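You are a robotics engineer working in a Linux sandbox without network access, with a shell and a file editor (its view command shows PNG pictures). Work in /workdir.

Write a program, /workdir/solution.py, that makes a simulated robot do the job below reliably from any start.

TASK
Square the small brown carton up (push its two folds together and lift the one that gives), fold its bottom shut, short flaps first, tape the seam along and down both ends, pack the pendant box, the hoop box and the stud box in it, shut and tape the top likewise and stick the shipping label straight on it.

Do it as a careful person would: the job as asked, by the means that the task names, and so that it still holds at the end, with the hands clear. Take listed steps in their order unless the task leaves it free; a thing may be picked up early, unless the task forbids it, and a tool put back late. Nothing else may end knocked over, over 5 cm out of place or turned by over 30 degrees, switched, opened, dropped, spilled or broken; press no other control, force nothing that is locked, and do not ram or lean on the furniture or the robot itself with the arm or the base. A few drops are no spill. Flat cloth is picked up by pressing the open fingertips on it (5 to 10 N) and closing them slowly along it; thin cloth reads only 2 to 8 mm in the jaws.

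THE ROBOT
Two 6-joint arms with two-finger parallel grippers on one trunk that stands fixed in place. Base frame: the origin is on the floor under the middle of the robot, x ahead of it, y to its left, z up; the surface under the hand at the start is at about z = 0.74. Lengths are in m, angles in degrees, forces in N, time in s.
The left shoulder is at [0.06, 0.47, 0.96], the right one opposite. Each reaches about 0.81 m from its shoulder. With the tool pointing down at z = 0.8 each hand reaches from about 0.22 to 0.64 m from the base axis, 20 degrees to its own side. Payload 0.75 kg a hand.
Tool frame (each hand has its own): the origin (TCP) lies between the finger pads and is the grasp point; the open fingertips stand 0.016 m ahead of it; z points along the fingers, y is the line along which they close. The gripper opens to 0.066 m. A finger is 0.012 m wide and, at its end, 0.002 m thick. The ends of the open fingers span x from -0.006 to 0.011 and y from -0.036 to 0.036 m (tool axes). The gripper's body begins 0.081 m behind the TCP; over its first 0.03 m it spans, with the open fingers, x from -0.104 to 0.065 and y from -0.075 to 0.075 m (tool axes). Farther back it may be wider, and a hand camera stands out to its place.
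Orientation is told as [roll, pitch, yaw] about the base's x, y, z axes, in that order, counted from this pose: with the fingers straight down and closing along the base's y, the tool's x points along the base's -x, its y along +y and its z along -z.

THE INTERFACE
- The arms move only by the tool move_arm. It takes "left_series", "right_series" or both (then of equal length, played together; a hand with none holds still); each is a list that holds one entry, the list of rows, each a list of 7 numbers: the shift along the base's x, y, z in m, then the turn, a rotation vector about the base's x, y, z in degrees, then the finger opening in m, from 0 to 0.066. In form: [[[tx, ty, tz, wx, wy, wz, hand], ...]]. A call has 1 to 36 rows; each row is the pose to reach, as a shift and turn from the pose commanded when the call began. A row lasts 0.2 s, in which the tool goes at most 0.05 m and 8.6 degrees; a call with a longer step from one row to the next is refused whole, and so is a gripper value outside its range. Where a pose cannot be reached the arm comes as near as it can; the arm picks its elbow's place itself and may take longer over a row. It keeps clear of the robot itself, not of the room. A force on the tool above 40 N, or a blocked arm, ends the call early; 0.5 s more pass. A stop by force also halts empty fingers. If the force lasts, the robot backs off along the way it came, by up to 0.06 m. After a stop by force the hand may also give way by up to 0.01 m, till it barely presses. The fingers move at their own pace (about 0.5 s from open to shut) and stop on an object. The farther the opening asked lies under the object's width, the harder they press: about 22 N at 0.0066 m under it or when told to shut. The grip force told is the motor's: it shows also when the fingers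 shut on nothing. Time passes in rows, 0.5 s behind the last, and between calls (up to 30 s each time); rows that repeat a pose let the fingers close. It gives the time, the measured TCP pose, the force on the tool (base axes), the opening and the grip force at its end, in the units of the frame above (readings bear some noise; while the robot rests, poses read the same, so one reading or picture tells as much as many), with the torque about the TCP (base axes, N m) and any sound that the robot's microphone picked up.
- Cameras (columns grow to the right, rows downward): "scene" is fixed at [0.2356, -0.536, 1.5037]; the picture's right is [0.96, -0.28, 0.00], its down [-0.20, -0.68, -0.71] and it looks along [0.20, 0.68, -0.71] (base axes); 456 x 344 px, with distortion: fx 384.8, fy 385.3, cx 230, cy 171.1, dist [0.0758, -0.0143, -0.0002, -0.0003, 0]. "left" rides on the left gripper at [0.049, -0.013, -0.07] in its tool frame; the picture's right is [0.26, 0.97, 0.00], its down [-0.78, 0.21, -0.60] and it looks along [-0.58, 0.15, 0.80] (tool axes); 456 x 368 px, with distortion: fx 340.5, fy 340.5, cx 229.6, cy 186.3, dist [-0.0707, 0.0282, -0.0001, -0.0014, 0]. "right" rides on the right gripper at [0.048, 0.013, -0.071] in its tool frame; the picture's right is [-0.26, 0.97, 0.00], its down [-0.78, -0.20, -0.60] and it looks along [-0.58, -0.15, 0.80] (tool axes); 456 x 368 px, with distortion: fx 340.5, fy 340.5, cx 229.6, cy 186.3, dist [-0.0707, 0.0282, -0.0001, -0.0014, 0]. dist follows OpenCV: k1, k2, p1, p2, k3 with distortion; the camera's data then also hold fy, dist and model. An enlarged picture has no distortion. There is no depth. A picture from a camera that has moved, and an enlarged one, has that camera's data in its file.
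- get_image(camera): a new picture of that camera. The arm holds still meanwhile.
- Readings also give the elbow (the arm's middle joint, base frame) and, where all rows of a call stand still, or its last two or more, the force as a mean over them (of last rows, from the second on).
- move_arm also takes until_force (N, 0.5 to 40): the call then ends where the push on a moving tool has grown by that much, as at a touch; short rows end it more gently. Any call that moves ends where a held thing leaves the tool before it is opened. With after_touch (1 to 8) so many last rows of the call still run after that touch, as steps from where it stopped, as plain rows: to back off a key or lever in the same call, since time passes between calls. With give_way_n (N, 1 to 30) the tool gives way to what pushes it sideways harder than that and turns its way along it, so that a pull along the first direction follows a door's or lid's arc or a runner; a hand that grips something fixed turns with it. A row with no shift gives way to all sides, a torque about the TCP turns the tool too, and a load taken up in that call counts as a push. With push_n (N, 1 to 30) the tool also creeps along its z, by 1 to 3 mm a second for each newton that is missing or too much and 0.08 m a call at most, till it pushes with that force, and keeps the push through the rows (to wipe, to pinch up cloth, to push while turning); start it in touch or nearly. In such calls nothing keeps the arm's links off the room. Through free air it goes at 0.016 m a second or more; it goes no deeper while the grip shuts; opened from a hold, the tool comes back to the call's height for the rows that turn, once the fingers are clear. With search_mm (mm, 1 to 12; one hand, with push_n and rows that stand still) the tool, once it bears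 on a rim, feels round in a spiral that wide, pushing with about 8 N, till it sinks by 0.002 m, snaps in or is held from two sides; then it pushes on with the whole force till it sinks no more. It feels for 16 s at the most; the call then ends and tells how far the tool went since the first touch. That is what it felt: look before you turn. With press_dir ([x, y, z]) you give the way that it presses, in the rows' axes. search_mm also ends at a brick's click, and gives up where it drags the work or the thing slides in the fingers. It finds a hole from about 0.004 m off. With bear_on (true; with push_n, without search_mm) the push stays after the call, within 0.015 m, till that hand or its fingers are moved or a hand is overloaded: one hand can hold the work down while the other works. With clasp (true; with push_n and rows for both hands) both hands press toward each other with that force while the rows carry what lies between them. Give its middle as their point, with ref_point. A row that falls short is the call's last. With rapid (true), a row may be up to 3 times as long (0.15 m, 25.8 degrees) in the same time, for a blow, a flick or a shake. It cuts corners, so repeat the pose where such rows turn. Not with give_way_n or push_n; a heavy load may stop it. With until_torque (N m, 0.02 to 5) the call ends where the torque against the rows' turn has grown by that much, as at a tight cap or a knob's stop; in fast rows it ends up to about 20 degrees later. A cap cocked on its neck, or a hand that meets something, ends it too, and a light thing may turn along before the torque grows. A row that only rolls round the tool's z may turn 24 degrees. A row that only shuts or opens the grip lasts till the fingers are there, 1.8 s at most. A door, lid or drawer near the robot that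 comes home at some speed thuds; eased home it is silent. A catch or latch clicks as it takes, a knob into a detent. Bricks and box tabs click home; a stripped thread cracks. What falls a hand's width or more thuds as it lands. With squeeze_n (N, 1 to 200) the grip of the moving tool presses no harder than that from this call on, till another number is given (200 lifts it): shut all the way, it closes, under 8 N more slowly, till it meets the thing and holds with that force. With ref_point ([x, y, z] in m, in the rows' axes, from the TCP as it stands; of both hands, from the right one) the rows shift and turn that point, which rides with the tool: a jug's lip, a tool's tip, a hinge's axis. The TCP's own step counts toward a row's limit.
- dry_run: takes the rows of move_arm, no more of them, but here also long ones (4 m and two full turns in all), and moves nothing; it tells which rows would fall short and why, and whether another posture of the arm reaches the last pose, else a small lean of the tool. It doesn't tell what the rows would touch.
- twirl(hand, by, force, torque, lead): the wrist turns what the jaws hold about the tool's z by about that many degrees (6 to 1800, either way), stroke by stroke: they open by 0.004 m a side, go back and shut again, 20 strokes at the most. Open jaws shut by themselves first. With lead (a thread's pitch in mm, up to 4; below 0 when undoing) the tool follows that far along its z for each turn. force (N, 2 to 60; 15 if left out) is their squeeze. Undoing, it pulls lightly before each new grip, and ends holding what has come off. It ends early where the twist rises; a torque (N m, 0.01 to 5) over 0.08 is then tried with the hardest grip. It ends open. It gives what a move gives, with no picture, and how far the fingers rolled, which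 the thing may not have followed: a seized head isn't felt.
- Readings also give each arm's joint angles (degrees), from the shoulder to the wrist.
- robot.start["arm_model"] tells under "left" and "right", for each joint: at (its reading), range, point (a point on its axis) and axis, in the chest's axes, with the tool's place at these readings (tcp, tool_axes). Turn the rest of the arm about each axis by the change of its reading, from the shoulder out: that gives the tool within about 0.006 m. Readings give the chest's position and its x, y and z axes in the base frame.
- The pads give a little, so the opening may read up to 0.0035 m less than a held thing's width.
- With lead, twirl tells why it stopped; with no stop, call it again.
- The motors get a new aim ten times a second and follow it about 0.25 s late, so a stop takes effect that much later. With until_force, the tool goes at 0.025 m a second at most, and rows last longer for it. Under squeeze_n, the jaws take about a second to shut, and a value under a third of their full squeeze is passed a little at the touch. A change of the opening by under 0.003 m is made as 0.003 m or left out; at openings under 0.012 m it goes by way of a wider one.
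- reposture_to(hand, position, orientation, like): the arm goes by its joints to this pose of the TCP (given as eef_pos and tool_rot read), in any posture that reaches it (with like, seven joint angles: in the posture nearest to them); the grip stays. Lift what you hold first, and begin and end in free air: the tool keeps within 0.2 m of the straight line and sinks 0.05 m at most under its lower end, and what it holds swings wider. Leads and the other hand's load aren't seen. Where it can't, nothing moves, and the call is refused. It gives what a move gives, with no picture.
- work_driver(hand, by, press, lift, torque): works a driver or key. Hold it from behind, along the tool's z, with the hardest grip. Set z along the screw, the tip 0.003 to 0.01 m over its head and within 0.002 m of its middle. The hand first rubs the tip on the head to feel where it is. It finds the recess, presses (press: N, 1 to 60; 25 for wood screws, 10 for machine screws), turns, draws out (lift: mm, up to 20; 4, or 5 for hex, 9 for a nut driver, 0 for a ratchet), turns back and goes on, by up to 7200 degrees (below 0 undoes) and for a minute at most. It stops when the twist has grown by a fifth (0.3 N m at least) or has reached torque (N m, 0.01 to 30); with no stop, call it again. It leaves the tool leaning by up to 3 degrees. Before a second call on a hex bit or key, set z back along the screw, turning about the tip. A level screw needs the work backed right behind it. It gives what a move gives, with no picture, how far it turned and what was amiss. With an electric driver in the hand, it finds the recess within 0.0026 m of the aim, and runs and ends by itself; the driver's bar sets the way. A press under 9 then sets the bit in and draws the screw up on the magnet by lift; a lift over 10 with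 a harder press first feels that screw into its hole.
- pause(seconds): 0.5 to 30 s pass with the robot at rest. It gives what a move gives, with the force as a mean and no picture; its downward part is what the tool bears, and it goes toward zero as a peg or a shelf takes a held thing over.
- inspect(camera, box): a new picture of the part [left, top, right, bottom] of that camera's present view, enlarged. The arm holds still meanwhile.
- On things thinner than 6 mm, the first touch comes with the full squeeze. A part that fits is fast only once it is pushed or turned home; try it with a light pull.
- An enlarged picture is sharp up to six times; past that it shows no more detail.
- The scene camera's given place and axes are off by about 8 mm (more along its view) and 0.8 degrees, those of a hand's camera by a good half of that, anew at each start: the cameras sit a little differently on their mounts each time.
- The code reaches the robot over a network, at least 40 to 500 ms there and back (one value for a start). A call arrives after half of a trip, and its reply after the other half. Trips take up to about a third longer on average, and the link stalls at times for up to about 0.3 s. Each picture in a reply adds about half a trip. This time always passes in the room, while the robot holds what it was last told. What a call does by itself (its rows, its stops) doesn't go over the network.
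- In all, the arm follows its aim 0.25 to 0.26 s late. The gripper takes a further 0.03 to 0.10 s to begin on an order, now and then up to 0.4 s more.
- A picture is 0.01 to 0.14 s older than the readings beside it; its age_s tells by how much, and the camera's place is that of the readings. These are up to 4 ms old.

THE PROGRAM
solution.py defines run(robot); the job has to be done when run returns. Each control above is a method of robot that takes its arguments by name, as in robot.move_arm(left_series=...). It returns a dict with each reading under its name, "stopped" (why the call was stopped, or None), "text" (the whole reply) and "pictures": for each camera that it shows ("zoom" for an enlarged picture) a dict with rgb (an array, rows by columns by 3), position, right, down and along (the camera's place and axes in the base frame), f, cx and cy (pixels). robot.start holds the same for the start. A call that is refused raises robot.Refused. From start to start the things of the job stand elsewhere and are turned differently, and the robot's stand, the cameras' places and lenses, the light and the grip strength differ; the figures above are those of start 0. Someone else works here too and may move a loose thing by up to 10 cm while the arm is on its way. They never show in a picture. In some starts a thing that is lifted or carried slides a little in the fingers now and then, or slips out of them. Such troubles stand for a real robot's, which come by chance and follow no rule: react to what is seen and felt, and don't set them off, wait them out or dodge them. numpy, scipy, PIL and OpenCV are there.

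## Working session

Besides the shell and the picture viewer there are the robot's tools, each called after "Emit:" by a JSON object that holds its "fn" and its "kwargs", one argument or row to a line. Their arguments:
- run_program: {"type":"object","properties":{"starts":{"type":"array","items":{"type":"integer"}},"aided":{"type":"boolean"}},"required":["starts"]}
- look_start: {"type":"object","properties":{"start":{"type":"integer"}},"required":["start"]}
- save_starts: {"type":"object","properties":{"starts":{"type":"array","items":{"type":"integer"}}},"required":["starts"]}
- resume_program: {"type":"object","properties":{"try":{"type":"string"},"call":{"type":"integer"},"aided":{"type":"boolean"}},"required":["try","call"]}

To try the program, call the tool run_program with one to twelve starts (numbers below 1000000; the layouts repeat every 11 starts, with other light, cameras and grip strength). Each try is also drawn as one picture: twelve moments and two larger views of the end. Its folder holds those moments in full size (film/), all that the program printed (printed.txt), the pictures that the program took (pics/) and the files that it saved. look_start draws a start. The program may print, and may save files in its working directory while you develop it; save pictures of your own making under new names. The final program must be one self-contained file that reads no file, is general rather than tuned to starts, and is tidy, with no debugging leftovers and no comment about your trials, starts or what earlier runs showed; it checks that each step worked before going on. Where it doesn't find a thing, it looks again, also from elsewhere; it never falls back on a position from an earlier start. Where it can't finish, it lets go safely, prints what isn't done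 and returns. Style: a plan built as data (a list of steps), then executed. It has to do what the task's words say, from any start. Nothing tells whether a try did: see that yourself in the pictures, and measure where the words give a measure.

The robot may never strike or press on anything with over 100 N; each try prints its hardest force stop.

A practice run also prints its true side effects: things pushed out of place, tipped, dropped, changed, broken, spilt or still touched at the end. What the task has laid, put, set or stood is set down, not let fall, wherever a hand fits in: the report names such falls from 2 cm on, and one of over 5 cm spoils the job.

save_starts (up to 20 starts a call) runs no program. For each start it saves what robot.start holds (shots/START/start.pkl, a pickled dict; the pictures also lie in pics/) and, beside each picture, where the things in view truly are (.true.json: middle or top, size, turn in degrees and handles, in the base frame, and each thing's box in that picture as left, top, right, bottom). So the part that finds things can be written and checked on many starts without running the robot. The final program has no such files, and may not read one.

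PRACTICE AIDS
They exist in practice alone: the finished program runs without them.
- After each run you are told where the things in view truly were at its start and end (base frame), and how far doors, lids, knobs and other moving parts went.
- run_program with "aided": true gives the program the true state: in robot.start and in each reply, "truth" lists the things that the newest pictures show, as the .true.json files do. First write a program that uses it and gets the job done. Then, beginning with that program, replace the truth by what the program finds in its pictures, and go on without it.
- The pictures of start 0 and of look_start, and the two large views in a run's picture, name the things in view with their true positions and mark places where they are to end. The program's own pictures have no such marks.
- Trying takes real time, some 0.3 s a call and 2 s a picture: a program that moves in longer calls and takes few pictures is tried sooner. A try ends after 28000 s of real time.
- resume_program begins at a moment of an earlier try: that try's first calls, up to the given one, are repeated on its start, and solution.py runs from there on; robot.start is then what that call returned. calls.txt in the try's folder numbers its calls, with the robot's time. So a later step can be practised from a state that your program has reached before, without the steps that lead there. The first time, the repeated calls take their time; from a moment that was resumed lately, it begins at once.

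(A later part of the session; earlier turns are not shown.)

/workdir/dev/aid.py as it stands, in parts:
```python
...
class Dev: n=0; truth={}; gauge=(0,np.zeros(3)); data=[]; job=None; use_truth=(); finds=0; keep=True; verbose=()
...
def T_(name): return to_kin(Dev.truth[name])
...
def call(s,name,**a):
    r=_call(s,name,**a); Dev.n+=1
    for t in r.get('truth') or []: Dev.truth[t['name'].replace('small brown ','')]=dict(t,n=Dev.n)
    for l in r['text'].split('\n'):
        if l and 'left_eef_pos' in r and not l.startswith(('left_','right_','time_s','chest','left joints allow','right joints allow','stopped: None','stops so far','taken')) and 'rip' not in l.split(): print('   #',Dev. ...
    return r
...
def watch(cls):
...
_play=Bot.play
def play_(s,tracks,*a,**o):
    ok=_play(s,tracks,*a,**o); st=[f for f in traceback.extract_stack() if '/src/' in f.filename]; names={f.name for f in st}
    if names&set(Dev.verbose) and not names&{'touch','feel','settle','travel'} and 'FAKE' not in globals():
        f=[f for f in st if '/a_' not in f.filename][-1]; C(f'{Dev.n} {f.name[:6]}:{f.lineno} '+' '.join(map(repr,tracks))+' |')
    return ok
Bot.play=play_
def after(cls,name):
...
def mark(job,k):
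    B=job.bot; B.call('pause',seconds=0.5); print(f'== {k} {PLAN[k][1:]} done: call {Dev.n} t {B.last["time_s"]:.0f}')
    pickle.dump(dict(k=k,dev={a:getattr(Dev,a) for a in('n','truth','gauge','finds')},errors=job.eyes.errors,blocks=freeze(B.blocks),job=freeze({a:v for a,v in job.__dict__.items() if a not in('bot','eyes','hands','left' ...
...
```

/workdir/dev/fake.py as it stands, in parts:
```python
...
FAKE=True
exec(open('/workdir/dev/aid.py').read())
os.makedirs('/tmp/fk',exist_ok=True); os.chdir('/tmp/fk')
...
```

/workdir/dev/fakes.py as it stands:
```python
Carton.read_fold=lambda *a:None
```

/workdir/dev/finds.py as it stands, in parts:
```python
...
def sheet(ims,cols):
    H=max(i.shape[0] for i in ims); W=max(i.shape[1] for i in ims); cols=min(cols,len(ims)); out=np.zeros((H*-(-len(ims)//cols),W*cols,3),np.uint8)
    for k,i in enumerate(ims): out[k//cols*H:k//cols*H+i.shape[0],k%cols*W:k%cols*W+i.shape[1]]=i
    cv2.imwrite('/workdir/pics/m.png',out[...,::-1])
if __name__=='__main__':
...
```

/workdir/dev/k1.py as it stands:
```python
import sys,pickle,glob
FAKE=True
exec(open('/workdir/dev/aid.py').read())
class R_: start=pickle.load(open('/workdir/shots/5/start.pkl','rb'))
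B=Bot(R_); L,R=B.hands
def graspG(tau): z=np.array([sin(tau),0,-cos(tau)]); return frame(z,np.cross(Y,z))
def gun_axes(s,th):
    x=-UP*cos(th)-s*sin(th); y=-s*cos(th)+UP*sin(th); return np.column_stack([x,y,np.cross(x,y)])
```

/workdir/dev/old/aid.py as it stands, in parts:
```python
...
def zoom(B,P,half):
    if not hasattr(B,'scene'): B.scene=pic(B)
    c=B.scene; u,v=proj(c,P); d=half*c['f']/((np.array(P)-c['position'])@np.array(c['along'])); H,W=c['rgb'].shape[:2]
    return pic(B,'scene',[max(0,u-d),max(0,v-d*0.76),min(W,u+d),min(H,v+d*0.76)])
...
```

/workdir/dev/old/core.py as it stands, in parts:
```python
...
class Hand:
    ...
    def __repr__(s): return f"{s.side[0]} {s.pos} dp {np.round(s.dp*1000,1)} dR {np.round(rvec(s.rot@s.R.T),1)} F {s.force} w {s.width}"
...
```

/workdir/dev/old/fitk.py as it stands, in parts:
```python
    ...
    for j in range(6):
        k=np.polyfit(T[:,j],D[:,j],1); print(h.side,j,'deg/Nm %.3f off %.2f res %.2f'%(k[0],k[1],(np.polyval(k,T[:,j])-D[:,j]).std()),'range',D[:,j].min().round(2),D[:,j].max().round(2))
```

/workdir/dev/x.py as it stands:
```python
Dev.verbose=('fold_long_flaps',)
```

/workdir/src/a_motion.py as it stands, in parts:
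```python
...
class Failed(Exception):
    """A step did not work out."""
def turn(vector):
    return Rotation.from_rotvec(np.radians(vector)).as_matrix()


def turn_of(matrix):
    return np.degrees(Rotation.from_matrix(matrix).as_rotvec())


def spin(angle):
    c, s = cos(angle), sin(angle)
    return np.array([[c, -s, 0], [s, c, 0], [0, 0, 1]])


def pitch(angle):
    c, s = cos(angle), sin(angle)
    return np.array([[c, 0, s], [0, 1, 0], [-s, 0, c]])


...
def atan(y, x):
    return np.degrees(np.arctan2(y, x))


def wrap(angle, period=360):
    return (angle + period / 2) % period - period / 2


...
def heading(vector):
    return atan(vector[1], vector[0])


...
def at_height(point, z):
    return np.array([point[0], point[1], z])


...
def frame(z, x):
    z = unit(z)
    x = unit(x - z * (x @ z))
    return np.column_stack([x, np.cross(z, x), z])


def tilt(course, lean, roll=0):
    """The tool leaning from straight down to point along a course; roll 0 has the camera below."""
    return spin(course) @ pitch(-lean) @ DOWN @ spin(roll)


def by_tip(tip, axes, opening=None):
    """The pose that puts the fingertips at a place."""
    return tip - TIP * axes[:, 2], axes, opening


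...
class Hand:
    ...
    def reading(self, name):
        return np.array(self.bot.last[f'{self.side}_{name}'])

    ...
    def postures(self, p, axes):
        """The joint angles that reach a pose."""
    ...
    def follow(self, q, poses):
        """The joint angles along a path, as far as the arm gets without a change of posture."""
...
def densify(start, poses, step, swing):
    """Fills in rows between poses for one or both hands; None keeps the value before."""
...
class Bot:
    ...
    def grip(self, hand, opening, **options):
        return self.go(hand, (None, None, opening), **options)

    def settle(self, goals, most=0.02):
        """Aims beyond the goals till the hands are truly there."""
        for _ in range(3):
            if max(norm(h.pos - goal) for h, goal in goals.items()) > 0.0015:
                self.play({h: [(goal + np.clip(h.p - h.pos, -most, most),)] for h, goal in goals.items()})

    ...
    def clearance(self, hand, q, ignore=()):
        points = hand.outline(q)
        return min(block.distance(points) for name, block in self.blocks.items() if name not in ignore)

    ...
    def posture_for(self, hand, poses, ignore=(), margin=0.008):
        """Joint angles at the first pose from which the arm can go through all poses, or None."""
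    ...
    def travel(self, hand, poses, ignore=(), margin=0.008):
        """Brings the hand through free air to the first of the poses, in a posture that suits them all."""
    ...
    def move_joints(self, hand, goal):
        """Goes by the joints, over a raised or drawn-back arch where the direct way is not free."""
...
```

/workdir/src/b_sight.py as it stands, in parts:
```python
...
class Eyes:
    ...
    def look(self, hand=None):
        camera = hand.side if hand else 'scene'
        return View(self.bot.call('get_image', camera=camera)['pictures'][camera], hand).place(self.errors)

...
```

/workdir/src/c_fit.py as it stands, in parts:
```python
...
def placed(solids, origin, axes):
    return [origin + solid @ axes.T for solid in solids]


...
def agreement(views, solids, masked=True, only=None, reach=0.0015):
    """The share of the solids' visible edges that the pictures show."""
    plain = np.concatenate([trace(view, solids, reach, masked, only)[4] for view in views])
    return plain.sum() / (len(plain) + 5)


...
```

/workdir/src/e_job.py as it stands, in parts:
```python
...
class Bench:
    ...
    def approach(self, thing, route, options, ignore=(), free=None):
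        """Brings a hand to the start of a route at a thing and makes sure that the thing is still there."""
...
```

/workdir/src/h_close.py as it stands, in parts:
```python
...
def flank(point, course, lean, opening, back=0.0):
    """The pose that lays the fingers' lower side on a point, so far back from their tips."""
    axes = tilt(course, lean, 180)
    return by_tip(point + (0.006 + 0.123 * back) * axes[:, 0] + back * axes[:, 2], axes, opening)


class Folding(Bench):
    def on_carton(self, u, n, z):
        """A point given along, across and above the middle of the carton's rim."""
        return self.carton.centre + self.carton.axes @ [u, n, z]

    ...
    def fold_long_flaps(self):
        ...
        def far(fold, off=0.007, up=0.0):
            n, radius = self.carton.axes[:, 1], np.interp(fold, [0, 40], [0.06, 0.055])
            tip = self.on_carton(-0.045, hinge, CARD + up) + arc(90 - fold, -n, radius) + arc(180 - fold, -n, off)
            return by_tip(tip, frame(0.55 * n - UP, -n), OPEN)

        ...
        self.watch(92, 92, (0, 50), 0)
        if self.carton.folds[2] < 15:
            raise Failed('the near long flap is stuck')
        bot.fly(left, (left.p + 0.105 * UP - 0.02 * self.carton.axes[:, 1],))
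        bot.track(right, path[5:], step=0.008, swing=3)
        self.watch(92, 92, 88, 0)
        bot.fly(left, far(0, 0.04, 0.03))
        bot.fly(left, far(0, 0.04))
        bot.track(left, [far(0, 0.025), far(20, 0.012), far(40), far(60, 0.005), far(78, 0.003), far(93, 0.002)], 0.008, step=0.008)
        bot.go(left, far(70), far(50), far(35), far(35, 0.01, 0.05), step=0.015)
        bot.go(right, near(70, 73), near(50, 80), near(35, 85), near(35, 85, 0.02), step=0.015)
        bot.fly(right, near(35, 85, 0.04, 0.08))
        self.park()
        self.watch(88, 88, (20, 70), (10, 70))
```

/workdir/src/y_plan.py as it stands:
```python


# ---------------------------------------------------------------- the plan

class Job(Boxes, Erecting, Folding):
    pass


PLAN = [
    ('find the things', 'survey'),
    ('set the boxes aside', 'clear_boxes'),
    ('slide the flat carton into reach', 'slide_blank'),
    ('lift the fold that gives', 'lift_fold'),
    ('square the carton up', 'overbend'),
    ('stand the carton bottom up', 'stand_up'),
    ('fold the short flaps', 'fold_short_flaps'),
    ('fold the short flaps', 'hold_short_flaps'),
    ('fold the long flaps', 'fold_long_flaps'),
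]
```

```bash
cd /workdir; cat > src/i_tape.py <<'E'


# ---------------------------------------------------------------- taping

PINCH = HANDLE + [0.01, 0, -0.013]      # where the fingertips hold the gun
NOSE = np.array([0.12, -0.06, -0.027])  # the corner on which it pivots as it is lifted
HANG = 50                               # it turns in the fingers till its handle rests on the gripper, at this lean
GUN_OUTLINE = np.array([(x, y, z) for x, y in ((0.12, -0.0725), (0.12, -0.047), (0.04, 0.04), (0, 0.054), (-0.187, -0.027))
                        for z in (-0.028, 0.028)])


class Taping(Folding):
    def gun_route(self, values, lean):
        """From above the handle, to the grip, and up with the gun."""
        flat, axes = spin(values[2]), tilt(values[2], lean, 180)
        nose = at_height(values, GUN_LEVEL) + flat @ NOSE
        arch = [by_tip(nose + flat @ pitch(rise) @ (PINCH - NOSE), axes) for rise in np.linspace(0, HANG - lean, 4)]
        return [(arch[0][0] + 0.06 * UP, axes, 0.05), *arch, (arch[-1][0] + 0.03 * UP, axes)]

    def holds_gun(self):
        return 0.015 < self.left.width < 0.03

    def take_gun(self):
        bot, left = self.bot, self.left
        options = [(left, lean) for lean in (38, 30, 22, 15, 8)]
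        _, poses = self.approach(self.gun, lambda hand, lean: self.gun_route(self.gun.values, lean), options, ['table'])
        bot.fly(left, (poses[1][0] + 0.03 * UP,), step=0.015)
        bot.settle({left: left.p})
        bot.go(left, poses[1], step=0.008)
        bot.grip(left, 0)
        bot.go(left, *poses[2:], step=0.012)
        if not self.holds_gun():
            raise Failed('the tape gun is not in the hand')
        del bot.blocks['tape gun']
        self.hold_gun(PINCH - TIP * tilt(0, HANG, 180)[:, 2], tilt(0, HANG, 180))

    def hold_gun(self, place, axes):
        """Notes the pose of the tool in the axes of the gun."""
        self.gun_grip, self.left.load = (place, axes), (GUN_OUTLINE - place) @ axes

    def held_gun(self):
        """The hub and the axes of the gun in the hand."""
        axes = self.left.rot @ self.gun_grip[1].T
        return self.left.pos - axes @ self.gun_grip[0], axes

    def sight_gun(self):
        """Looks how the gun sits in the fingers."""
        left, (hub, axes) = self.left, self.held_gun()

        def pose(values):
            turned = axes @ turn(values[3:])
            return hub + axes @ (PINCH + values[:3]) - turned @ PINCH, turned

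        def shape(values):
            return placed(GUN, *pose(values))

        views = [view for view in (self.eyes.zoom(hub, 0.16), self.eyes.look(left)) if view]
        fits = [fit(views, shape, [slide, 0, 0, 0, swing, 0], [0.006, 0.002, 0.005, 3, 5, 4])
                for slide, swing in ((0, 0), (0.012, 0), (-0.012, 0), (0, 7), (0, -7))]
        hub, axes = pose(max(fits, key=lambda values: agreement(views, shape(values))))
        self.hold_gun((left.pos - hub) @ axes, axes.T @ left.rot)

    def at_roller(self, u, z, lean):
        """The pose that has the roller so far along the seam and above the top, the handle leaning ahead."""
        along = self.carton.axes[:, 0]
        axes = frame(-self.carton.axes[:, 1], sin(lean) * along - cos(lean) * UP)
        return self.on_carton(u, 0, z + 1.5 * CARD) + axes @ (self.gun_grip[0] - ROLLER), axes @ self.gun_grip[1]

    def raise_gun(self):
        """Brings the gun upright over the carton's right end."""
        self.bot.travel(self.left, [self.at_roller(0.15, 0.09, 8), self.at_roller(0.15, -0.045, 8)], ['carton'])
        self.sight_gun()

    def shut_flaps(self):
        """A finger lies across both long flaps and holds them shut."""
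        bot, right = self.bot, self.right

        def route(hand, swing):
            return [flank(self.on_carton(0.015, n, z), self.carton.values[2] + 90 + swing, lean, 0) for n, z, lean in
                    ((0.02, 0.11, 80), (0.045, 0.065, 80), (0.035, 0.035, 75), (0.022, 0.012, 68), (0.018, 0, 66))]

        _, poses = self.approach(self.carton, route, [(right, swing) for swing in (10, 20, 30, 40)], free=())
        bot.go(right, *poses[1:], step=0.008, swing=3)
        bot.settle({right: right.p})
        self.watch(90, 90, (60, 90), (60, 90))
E
python3 - <<'E'
p='/workdir/src/y_plan.py'; s=open(p).read()
s=s.replace("Folding):","Taping):").replace("""'fold_long_flaps'),
""","""'fold_long_flaps'),
    ('take the tape gun', 'take_gun'),
    ('take the tape gun', 'raise_gun'),
    ('shut the flaps', 'shut_flaps'),
""")
open(p,'w').write(s)
p='/workdir/src/h_close.py'; s=open(p).read()
s=s.replace(", far(78, 0.003), far(93, 0.002)]",", far(78, 0.003)]")
open(p,'w').write(s)
p='/workdir/dev/aid.py'; s=open(p).read()
s=s.replace("""    ok=_play(s,tracks,*a,**o); st=""","""    ok=_play(s,tracks,*a,**o)
    for h in tracks:
        qs=h.postures(*h.command)
        if ok and qs and 'push_n' not in o: Dev.data.append((h.side,min(qs,key=lambda q:abs(q-h.q_read).max()),h.q_read,h.force,h.reading('ft_torque'),h.way,len(h.load)))
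    st=""")
s=s.replace("""    B=job.bot; B.call('pause',seconds=0.5);""","""    pickle.dump(Dev.data,open('data.pkl','wb')); B=job.bot; B.call('pause',seconds=0.5);""")
s=s.replace("KEYS=(","""def G_(tag=''):
    \"\"\"prints where the roller truly is\"\"\"
    if 'FAKE' in globals(): return
    J=Dev.job; hub,A=J.held_gun(); t=T_('red tape gun'); c=t['centre']; h=t['handles'][0]
    def res(x):
        R=turn(x)@A
        return np.r_[(c+R@[-0.0934,-0.017,0]-h)/0.0005,(np.degrees(np.arccos(R[2,2]))-t['tilt'])/0.4,wrap(heading(R[:,0])-t['yaw'])*np.hypot(R[0,0],R[1,0])/0.5,x/4]
    x=least_squares(res,np.zeros(3),loss='soft_l1').x; G=turn(x)@A; r=c+G@(ROLLER+[.0335,.01,0]); K=J.carton
    print('  ',tag,'roller',np.round(1000*(r-K.centre-0.006*UP)@K.axes).astype(int),'err',np.round(1000*(hub+A@ROLLER-r)@K.axes).astype(int),(-x@K.axes).round().astype(int),'th %.0f'%atan(G[:,0]@K.axes[:,0],-G[2,0]),'age',Dev.n-t['n'])
if hasattr(Job,'sight_gun'):
    _sg=Job.sight_gun
    def sg(s):
        if 'FAKE' in globals(): return
        _sg(s); G_('sight grip %s tau %.0f'%(s.gun_grip[0],atan(s.gun_grip[1][0,2],-s.gun_grip[1][2,2])))
    Job.sight_gun=sg
KEYS=(""")
open(p,'w').write(s)
E
echo "Job.holds_gun=lambda s:True" >> dev/fakes.py
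echo "Dev.verbose=('take_gun','shut_flaps')" > dev/x.py; python3 dev/fake.py 0 1 2 3 4 5 6 7 8 9 10 | grep -v "hold_short\|fold_long"
```

```text
-- 0 edge 0.245 tip [ 0.491 -0.066] leaflet 0.62 display 0.49
STOP ('raise_gun',) Failed('the left hand has no posture for [ 0.365 -0.012  1.195]') i_tape.py:71 a_motion.py:344
   calls 208 rows 558 pics 59 2s
-- 1 edge 0.200 tip [ 0.492 -0.114] leaflet 0.62 display 0.44
STOP ('raise_gun',) Failed('the left hand has no posture for [ 0.365 -0.012  1.195]') i_tape.py:71 a_motion.py:344
   calls 200 rows 527 pics 57 2s
-- 2 edge 0.290 tip [ 0.574 -0.08 ] leaflet 0.62 display 0.53
STOP ('raise_gun',) Failed('the left hand has no posture for [ 0.38  -0.012  1.195]') i_tape.py:71 a_motion.py:344
   calls 218 rows 579 pics 61 2s
-- 3 edge 0.230 tip [ 0.564 -0.036] leaflet 0.62 display 0.47
STOP ('raise_gun',) Failed('the left hand has no posture for [ 0.365 -0.012  1.195]') i_tape.py:71 a_motion.py:344
   calls 224 rows 603 pics 61 2s
-- 4 edge 0.200 tip [0.55  0.062] leaflet 0.62 display 0.44
STOP ('raise_gun',) Failed('the left hand has no posture for [ 0.365 -0.012  1.195]') i_tape.py:71 a_motion.py:344
   calls 229 rows 596 pics 64 2s
-- 5 edge 0.180 tip [ 0.468 -0.05 ] leaflet 0.62 display 0.44
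STOP ('raise_gun',) Failed('the left hand has no posture for [ 0.365 -0.012  1.195]') i_tape.py:71 a_motion.py:344
   calls 210 rows 580 pics 61 2s
-- 6 edge 0.265 tip [ 0.579 -0.072] leaflet 0.62 display 0.51
STOP ('raise_gun',) Failed('the left hand has no posture for [ 0.365 -0.012  1.195]') i_tape.py:71 a_motion.py:344
   calls 204 rows 546 pics 58 2s
-- 7 edge 0.200 tip [ 0.518 -0.05 ] leaflet 0.62 display 0.44
STOP ('raise_gun',) Failed('the left hand has no posture for [ 0.365 -0.012  1.195]') i_tape.py:71 a_motion.py:344
   calls 217 rows 572 pics 60 2s
-- 8 edge 0.200 tip [0.536 0.04 ] leaflet 0.62 display 0.44
STOP ('take_gun',) Failed('no hand gets at the tape gun') i_tape.py:26 e_job.py:127
   calls 210 rows 566 pics 59 2s
-- 9 edge 0.225 tip [0.613 0.084] leaflet 0.62 display 0.47
STOP ('take_gun',) Failed('no hand gets at the tape gun') i_tape.py:26 e_job.py:127
   calls 197 rows 526 pics 54 2s
-- 10 edge 0.200 tip [ 0.527 -0.006] leaflet 0.62 display 0.44
STOP ('take_gun',) Failed('no hand gets at the tape gun') i_tape.py:26 e_job.py:127
   calls 204 rows 570 pics 58 2s
```

```bash
cd /workdir; sed -i 's/self.at_roller(0.15, 0.09, 8)/self.at_roller(0.15, 0.02, 8)/' src/i_tape.py; cat > /tmp/a.py <<'E'
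exec(open('/workdir/dev/k1.py').read())
J=object.__new__(Job)
for x,y in [(.33,.5),(.35,.49),(.37,.5),(.39,.5),(.41,.58),(.42,.57),(.40,.6),(.44,.5),(.52,.53)]:
    v=np.r_[(np.array([x,y,0])+spin(10)@[.0335,.01,0])[:2],10]; out=[]
    for lean in (38,30,22,15,8,0):
        P=J.gun_route(v,lean); dense=densify([(*P[0][:2],0)],[P],0.03,8)[0]; s=''
        for q in L.postures(*P[0][:2]):
            path=np.array(L.follow(q,dense)); room=min((path - L.limits[:, 0]).min(0)[3:].min(), (L.limits[:, 1] - path).min(0)[3:].min())
            s+=f"[{'ok' if len(path)==len(dense) else len(path)} c{1000*min(B.clearance(L,k,['table']) for k in path):.0f} r{room:.0f} q5 {abs(path[:,4]).min():.0f}]"
        out.append(f'{lean}:{s}')
    print(x,y,*out)
E
python3 /tmp/a.py
```

```text
0.33 0.5 38: 30: 22:[1 c38 r26 q5 13][1 c38 r15 q5 13] 15:[ok c-6 r4 q5 4][6 c-6 r0 q5 4] 8:[ok c9 r1 q5 13] 0:[7 c24 r0 q5 24]
0.35 0.49 38: 30:[1 c18 r84 q5 9][1 c18 r67 q5 9] 22:[2 c8 r33 q5 6][2 c8 r19 q5 6] 15:[ok c11 r7 q5 6][7 c11 r0 q5 6] 8:[ok c20 r4 q5 15] 0:[ok c33 r1 q5 26]
0.37 0.5 38: 30:[1 c18 r82 q5 7][1 c18 r69 q5 7] 22:[2 c23 r24 q5 6][2 c23 r13 q5 6] 15:[ok c31 r4 q5 7][5 c31 r0 q5 7] 8:[ok c40 r2 q5 17] 0:[8 c53 r0 q5 28]
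0.39 0.5 38:[ok c9 r10 q5 14][2 c9 r1 q5 17] 30:[1 c37 r87 q5 7][1 c37 r75 q5 7] 22:[2 c43 r23 q5 7][2 c43 r12 q5 7] 15:[ok c41 r4 q5 9][5 c41 r0 q5 9] 8:[ok c55 r2 q5 19] 0:[8 c73 r0 q5 30]
0.41 0.58 38:[ok c29 r4 q5 11][1 c30 r9 q5 14] 30:[1 c53 r70 q5 4][1 c53 r63 q5 4] 22:[2 c49 r10 q5 7][2 c49 r4 q5 7] 15:[9 c61 r0 q5 11] 8:[4 c75 r0 q5 22] 0:
0.42 0.57 38:[2 c39 r2 q5 13][1 c39 r3 q5 13] 30:[1 c53 r52 q5 3][1 c53 r47 q5 3] 22:[2 c59 r3 q5 8] 15: 8: 0:
0.4 0.6 38:[ok c19 r12 q5 13][2 c19 r4 q5 15] 30:[1 c47 r80 q5 7][1 c47 r68 q5 7] 22:[2 c45 r22 q5 8][2 c45 r11 q5 8] 15:[ok c51 r5 q5 12] 8:[ok c65 r2 q5 22] 0:[ok c83 r0 q5 33]
0.44 0.5 38:[ok c59 r12 q5 11][2 c59 r6 q5 14] 30:[1 c67 r69 q5 7][1 c67 r58 q5 7] 22:[ok c79 r9 q5 5][ok c79 r1 q5 5] 15:[ok c91 r4 q5 14] 8:[ok c105 r2 q5 24] 0:[ok c123 r0 q5 36]
0.52 0.53 38:[ok c139 r9 q5 5][ok c139 r2 q5 5] 30:[2 c147 r20 q5 5][2 c147 r14 q5 5] 22:[ok c159 r2 q5 12] 15:[7 c171 r0 q5 23] 8: 0:
```

```bash
cd /workdir; python3 - <<'E'
p='/workdir/src/i_tape.py'; s=open(p).read()
s=s.replace('''    def gun_route(self, values, lean):
        """From above the handle, to the grip, and up with the gun."""
        flat, axes = spin(values[2]), tilt(values[2], lean, 180)
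        nose = at_height(values, GUN_LEVEL) + flat @ NOSE
''','''    def gun_route(self, values, lean, swing):
        """From above the handle, to the grip, and up with the gun."""
        flat, axes = spin(values[2] + swing), tilt(values[2] + swing, lean, 180)
        nose = at_height(values, GUN_LEVEL) + spin(values[2]) @ PINCH + flat @ (NOSE - PINCH)
''')
s=s.replace('''        options = [(left, lean) for lean in (38, 30, 22, 15, 8)]
        _, poses = self.approach(self.gun, lambda hand, lean: self.gun_route(self.gun.values, lean), options, ['table'])
''','''        _, poses = self.approach(self.gun, lambda _, *grip: self.gun_route(self.gun.values, *grip),
                                 [(left, *grip) for grip in GUN_GRIPS], ['table'])
''')
s=s.replace('''GUN_OUTLINE =''','''GUN_GRIPS = list(itertools.product((12, 6, 18), (0, 6, -6, 12, -12)))     # the hand's lean and swing
GUN_OUTLINE =''')
open(p,'w').write(s)
E
cat > /tmp/a.py <<'E'
exec(open('/workdir/dev/k1.py').read())
J=object.__new__(Job)
for x,y in [(.33,.5),(.35,.49),(.35,.52),(.37,.5),(.39,.5),(.41,.58),(.42,.57),(.40,.6),(.44,.5),(.46,.55),(.52,.53)]:
    v=np.r_[(np.array([x,y,0])+spin(10)@[.0335,.01,0])[:2],10]; out=[]
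    for g in GUN_GRIPS:
        P=J.gun_route(v,*g); q=B.posture_for(L,P,['table'])
        if q is not None: out.append(f'{g}'); qq=q
    print(x,y,*out,qq.round())
E
python3 /tmp/a.py;  python3 dev/fake.py 2 5 8 9 10 | grep -v "hold_short\|fold_long"
```

```text
0.33 0.5 (6, 6) (6, 12) [   1.   -7.  148.   -4.   33. -154.]
0.35 0.49 (12, 0) (12, 6) (12, 12) (6, 6) (6, 12) (18, 12) [   9.   -8.  152.  -25.   22. -127.]
0.35 0.52 (12, 12) (6, 12) [  -4.   -3.  144.   -3.   34. -160.]
0.37 0.5 (12, 6) (12, 12) (6, 6) (6, 12) (18, 6) (18, 12) [   5.   -4.  148.  -23.   21. -133.]
0.39 0.5 (12, 6) (12, 12) (6, 6) (6, 12) (18, 0) (18, 6) (18, 12) [   5.   -1.  144.  -22.   22. -134.]
0.41 0.58 (12, -6) (12, -12) (6, -12) (18, -6) (18, -12) [-20.   3. 138.  17.  23. 143.]
0.42 0.57 (12, -12) (6, -12) (18, -6) (18, 12) (18, -12) [-17.   4. 137.  15.  22. 148.]
0.4 0.6 (12, -6) (12, -12) (6, -6) (6, -12) (18, 0) (18, -6) (18, -12) [-25.   3. 139.  20.  23. 136.]
0.44 0.5 (12, 6) (12, 12) (6, 6) (6, 12) (18, 0) (18, 6) (18, 12) [   4.    6.  134.  -19.   25. -138.]
0.46 0.55 (12, 12) (12, -12) (6, 12) (18, 12) (18, -12) [-11.   9. 130.  10.  24. 158.]
0.52 0.53 (12, 6) (12, 12) (6, 12) (18, 6) (18, 12) [  -2.   17.  117.  -12.   30. -150.]
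-- 2 edge 0.290 tip [ 0.574 -0.08 ] leaflet 0.62 display 0.53
   raise_gun {'raise_gun:72 l leaflet': -17}
   shut_flaps {'shut_flaps:84 arms': 16}
   calls 231 rows 605 pics 65 2s
-- 5 edge 0.180 tip [ 0.468 -0.05 ] leaflet 0.62 display 0.44
   calls 220 rows 599 pics 65 2s
-- 8 edge 0.200 tip [0.536 0.04 ] leaflet 0.62 display 0.44
   calls 231 rows 611 pics 64 2s
-- 9 edge 0.225 tip [0.613 0.084] leaflet 0.62 display 0.47
   calls 218 rows 571 pics 59 2s
-- 10 edge 0.200 tip [ 0.527 -0.006] leaflet 0.62 display 0.44
   calls 223 rows 613 pics 63 2s
```

```bash
cd /workdir; python3 - <<'E'
p='/workdir/src/i_tape.py'; s=open(p).read()
s=s.replace('''        self.bot.travel(self.left, [self.at_roller(0.15, 0.02, 8)''','''        self.bot.move_joints(self.left, np.r_[self.left.q[0], -20, 122, 0, 70, self.left.q[5]])
        self.bot.travel(self.left, [self.at_roller(0.15, 0.02, 8)''')
open(p,'w').write(s)
E
python3 dev/fake.py 1 2 3 4 5 8 9 | grep -v "hold_short\|fold_long"
```

```text
-- 1 edge 0.200 tip [ 0.492 -0.114] leaflet 0.62 display 0.44
   shut_flaps {'approach:121 arms': 23}
   calls 211 rows 552 pics 61 2s
-- 2 edge 0.290 tip [ 0.574 -0.08 ] leaflet 0.62 display 0.53
   shut_flaps {'approach:121 arms': 29, 'shut_flaps:85 arms': 27}
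   calls 232 rows 605 pics 65 2s
-- 3 edge 0.230 tip [ 0.564 -0.036] leaflet 0.62 display 0.47
   raise_gun {'raise_gun:72 l leaflet': -5}
   shut_flaps {'approach:121 arms': 28}
   calls 236 rows 627 pics 65 2s
-- 4 edge 0.200 tip [0.55  0.062] leaflet 0.62 display 0.44
   shut_flaps {'approach:121 arms': 28}
   calls 243 rows 623 pics 68 2s
-- 5 edge 0.180 tip [ 0.468 -0.05 ] leaflet 0.62 display 0.44
   shut_flaps {'approach:121 arms': 23}
   calls 221 rows 599 pics 65 2s
-- 8 edge 0.200 tip [0.536 0.04 ] leaflet 0.62 display 0.44
   shut_flaps {'approach:121 arms': 28}
   calls 232 rows 611 pics 64 2s
-- 9 edge 0.225 tip [0.613 0.084] leaflet 0.62 display 0.47
   shut_flaps {'approach:121 arms': 28}
   calls 219 rows 571 pics 59 2s
```

Emit:
{"fn": "resume_program", "kwargs": {
  "try": "075_start16",
  "call": 265,
  "aided": true
}}

```text
start 16: the program ran to its end; ended at 481 s after 88 calls; force stops 0; side effects: tape gun is still touched; picture: runs/077_start16/film.png
truly, at the start (base frame, m): pendant box middle [0.284, -0.09, 0.757], turned -120.0 degrees; small brown carton inside top [0.28, 0.275, 0.818], turned -90.0 degrees; hoop box middle [0.411, -0.108, 0.757], turned -144.0 degrees; stud box middle [0.503, 0.13, 0.757], turned 129.0 degrees; shipping label middle [0.513, -0.05, 0.815], turned -90.0 degrees; small brown carton left top flap middle [0.4, 0.3, 0.748], turned to 0.0 degrees (shut 90.0, open 0.0); small brown carton front top flap middle [0.404, 0.275, 0.742], turned to 0.0 degrees (shut 90.0, open 0.0); small brown carton left wall middle [0.32, 0.3, 0.748], turned to 2.0 degrees (shut 90.0, open 0.0); small brown carton left bottom flap middle [0.24, 0.3, 0.748], turned to 0.0 degrees (shut 90.0, open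 0.0); small brown carton back top flap middle [0.404, 0.125, 0.751], turned to 0.0 degrees (shut 90.0, open 0.0); red tape gun middle [0.354, 0.504, 0.769], turned 10.0 degrees; small brown carton back wall middle [0.32, 0.125, 0.751], turned to 178.0 degrees (shut 90.0, open 0.0); small brown carton right top flap middle [0.4, 0.1, 0.744], turned to -0.0 degrees (shut 90.0, open 0.0); small brown carton right wall middle [0.32, 0.1, 0.744], turned to 2.0 degrees (shut 90.0, open 0.0); small brown carton back bottom flap middle [0.236, 0.125, 0.751], turned to 0.0 degrees (shut 90.0, open 0.0); leaflet middle [0.689, 0.28, 0.873], turned -90.0 degrees
truly, at the end (base frame, m): small brown carton middle [0.317, 0.118, 0.861], turned -100.0 degrees; pendant box middle [0.296, -0.595, 0.757], turned -89.0 degrees; hoop box middle [0.297, -0.488, 0.757], turned -89.0 degrees; stud box middle [0.297, -0.378, 0.757], turned 92.0 degrees; shipping label middle [0.513, -0.05, 0.815], turned -90.0 degrees; red tape gun middle [0.353, 0.51, 0.972], turned 17.0 degrees; small brown carton left wall middle [0.411, 0.203, 0.861], turned to 88.3 degrees (shut 90.0, open 0.0); hook bar middle [0.447, -0.52, 0.748], turned -90.0 degrees; small brown carton left bottom flap middle [0.403, 0.165, 0.904], turned to 88.4 degrees (shut 90.0, open 0.0); black fan pendant middle [0.455, -0.315, 0.77], turned -90.0 degrees; small brown carton left top flap middle [0.411, 0.203, 0.782], turned to 0.0 degrees (shut 90.0, open 0.0); gold fan pendant middle [0.491, -0.315, 0.77], turned -90.0 degrees; small brown carton front bottom flap middle [0.347, 0.113, 0.93], turned to 52.3 degrees (shut 90.0, open 0.0); copper fan pendant middle [0.527, -0.315, 0.77], turned -90.0 degrees; rack foot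 middle [0.555, -0.52, 0.859], turned -90.0 degrees; small brown carton back bottom flap middle [0.447, 0.09, 0.939], turned to 33.5 degrees (shut 90.0, open 0.0)
truly, parts that move: small brown carton left top flap turns from 90 (shut) to 0 (open) degrees: 0 at the start, 0 to 0 on the way, 0 at the end; small brown carton front top flap turns from 90 (shut) to 0 (open) degrees: 0 at the start, -1.8 to 3.1 on the way, 0.8 at the end; small brown carton left wall turns from 90 (shut) to 0 (open) degrees: 2 at the start, 2 to 135 on the way, 88.3 at the end; small brown carton left bottom flap turns from 90 (shut) to 0 (open) degrees: 0 at the start, 0 to 93.9 on the way, 88.4 at the end; small brown carton back top flap turns from 90 (shut) to 0 (open) degrees: 0 at the start, -0.4 to 4.8 on the way, 0.9 at the end; small brown carton back wall turns from 90 (shut) to 0 (open) degrees: 178 at the start, 45 to 178 on the way, 91.7 at the end; small brown carton right top flap turns from 90 (shut) to 0 (open) degrees: -0 at the start, -0 to -0 on the way, -0 at the end; small brown carton right wall turns from 90 (shut) to 0 (open) degrees: 2 at the start, 2 to 135 on the way, 88.3 at the end
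resumed 075_start16/mark_05_36 0.03
  f21 carton slr q0.53 [0.397 0.139] [-105, 90, 2, -1, -1, 2] err [2, 2, 0, 2, 2, -1, -1, 2] 1s
== 6 ('fold_short_flaps',) done: call 283 t 390
  f22 carton slr q0.56 [0.391 0.113] [-104, 90, 45, 90, -1, 0] err [2, 2, 0, 2, -6, 2, 1, 1] 1s
  f23 carton sr q0.63 [0.39  0.103] [-104, 90, 92, 92, -1, 0] err [2, -1, 0, 0, 0, 0, 0, 2] 1s
== 7 ('hold_short_flaps',) done: call 299 t 412
  f24 carton sr q0.65 [0.39  0.104] [-104, 88, 94, 93, 34, -2] err [-1, -1, -1, 0, 0, 0, 1, -1] 1s
  fold 2: 35 true 32
  f25 carton sr q0.63 [0.392 0.102] [-103, 89, 90, 92, 89, -2] err [1, 2, -1, 1, 0, 2, -2, -1] 1s
<string>:67: RuntimeWarning: invalid value encountered in cast
  f26 carton s q0.64 [0.391 0.099] [-101, 89, 90, 88, 51, 38] err [1, -1, 0, 1, 1, 0, -1, -9223372036854775808] 0s
  fold 2: 52 true 52
  fold 3: 32 true nan
== 8 ('fold_long_flaps',) done: call 331 t 459
  f27 tape g s q0.77 [0.39  0.517] [10] err [2, 0, 1] 0s
 337 approa:125 l [0.319 0.475 0.828] lag [-1 -1 -3] F [ 0  0 -6] w 0.0501 | c [0.39  0.1   0.861] yaw -101 phi 88 fB:52 lB:88
 339 take_g:28 l [0.32  0.476 0.805] lag [ 1 -1  3] F [ 1 -1  3] w 0.0501 | c [0.39  0.1   0.861] yaw -101 phi 88 fB:52 lB:88
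 343 settle(3) {l [0.317 0.476 0.802] lag [2 1 2] F [ 7  1 -4] w 0.0501: array([0.319, 0.476, 0.802])} | c [0.39  0.1   0.861] yaw -101 phi 88 fB:52 lB:88
 345 take_g:30 l [0.322 0.477 0.772] lag [3 0 1] F [-4  0  4] w 0.0501 | c [0.39  0.1   0.861] yaw -101 phi 88 fB:52 lB:88
 347 take_g:31 l [0.323 0.477 0.772] lag [4 1 1] F [-4  1  1] w 0.0219 | c [0.39  0.1   0.861] yaw -101 phi 88 fB:52 lB:88
 349 take_g:32 l [0.363 0.491 0.915] lag [-4  1 -3] F [  0  -1 -10] w 0.0219 | c [0.39  0.1   0.861] yaw -101 phi 88 fB:52 lB:88
== 9 ('take_gun',) done: call 351 t 480
STOP ('raise_gun',) Failed('the left hand has no posture for [ 0.364 -0.055  1.125]') i_tape.py:73 a_motion.py:344
  c [0.39  0.1   0.861] yaw -101 phi 88 bB:34 fB:52 lB:88
```

```bash
cd /workdir; cat > dev/stiff.py <<'E'
exec(open('/workdir/dev/k1.py').read())
import matplotlib; matplotlib.use('Agg'); import matplotlib.pyplot as plt
D=[d for f in sys.argv[1:] for d in pickle.load(open(f'/workdir/runs/{f}/data.pkl','rb'))]
A=[];T=[]
for side,qc,qr,F,M,way,load in D:
    h=getattr(B,side); p,Rm=h.fk(qr); J=np.array([np.r_[h.fk(qr+e*.01)[0]-p,np.radians(turn_of(h.fk(qr+e*.01)[1]@Rm.T))]/np.radians(.01) for e in np.eye(6)])
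    A.append(qc-qr); T.append(-J@np.r_[F,M])
A,T=np.array(A),np.array(T); fig,ax=plt.subplots(2,3,figsize=(12,6))
for j in range(6):
    k=np.polyfit(A[:,j],T[:,j],1); print(j,'Nm/deg %.3f'%k[0],'off %.2f'%k[1],'rms %.3f'%np.std(T[:,j]-np.polyval(k,A[:,j])))
    ax.flat[j].plot(A[:,j],T[:,j],'.')
plt.savefig('/workdir/pics/m.png',dpi=70)
E
python3 dev/stiff.py 077_start16
```

```text
Traceback (most recent call last):
  File "/workdir/dev/stiff.py", line 2, in <module>
    import matplotlib; matplotlib.use('Agg'); import matplotlib.pyplot as plt
    ^^^^^^^^^^^^^^^^^
ModuleNotFoundError: No module named 'matplotlib'
```

```bash
cd /workdir; sed -i '/matplotlib/d; /plt.savefig/d; /ax.flat/d; s/; fig,ax=.*//' dev/stiff.py; cat >> dev/stiff.py <<'E'
    o=np.argsort(A[:,j]); print('    ',[(round(A[i,j],2),round(T[i,j],2)) for i in o[np.linspace(0,len(o)-1,9).astype(int)]].__repr__().replace('np.float64',''))
E
python3 dev/stiff.py 077_start16
```

```text
0 Nm/deg 0.705 off 0.15 rms 0.628
     [((-1.12), (-0.99)), ((-0.61), (0.55)), ((-0.31), (-0.11)), ((-0.19), (-0.31)), ((-0.11), (-0.19)), ((0.0), (-0.15)), ((0.12), (0.28)), ((0.36), (-0.2)), ((1.5), (1.36))]
1 Nm/deg 2.556 off 2.81 rms 1.360
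     [((-2.31), (-1.79)), ((-1.88), (0.13)), ((-1.53), (-2.17)), ((-1.16), (-0.87)), ((-0.78), (1.76)), ((-0.54), (3.36)), ((-0.31), (2.45)), ((-0.06), (0.98)), ((1.0), (8.35))]
2 Nm/deg 3.383 off 1.69 rms 0.941
     [((-1.54), (-3.11)), ((-0.87), (-0.98)), ((-0.73), (-1.37)), ((-0.53), (-1.35)), ((-0.28), (1.98)), ((-0.08), (1.43)), ((0.08), (0.76)), ((0.45), (4.21)), ((0.62), (5.46))]
3 Nm/deg 0.488 off 0.10 rms 0.510
     [((-1.24), (-0.22)), ((-0.66), (0.11)), ((-0.38), (0.26)), ((-0.15), (-0.46)), ((-0.06), (0.15)), ((0.18), (-0.13)), ((0.34), (0.14)), ((0.48), (0.65)), ((0.93), (0.44))]
4 Nm/deg 0.345 off 0.37 rms 0.854
     [((-0.72), (-0.39)), ((-0.52), (0.68)), ((-0.13), (-0.07)), ((-0.08), (0.6)), ((-0.0), (0.69)), ((0.04), (-0.46)), ((0.12), (-0.31)), ((0.23), (0.45)), ((0.45), (0.69))]
5 Nm/deg 0.077 off -0.03 rms 0.074
     [((-0.8), (-0.04)), ((-0.32), (-0.14)), ((-0.14), (0.07)), ((-0.1), (-0.08)), ((0.05), (-0.04)), ((0.13), (-0.04)), ((0.28), (0.08)), ((0.53), (0.04)), ((1.15), (0.03))]
```

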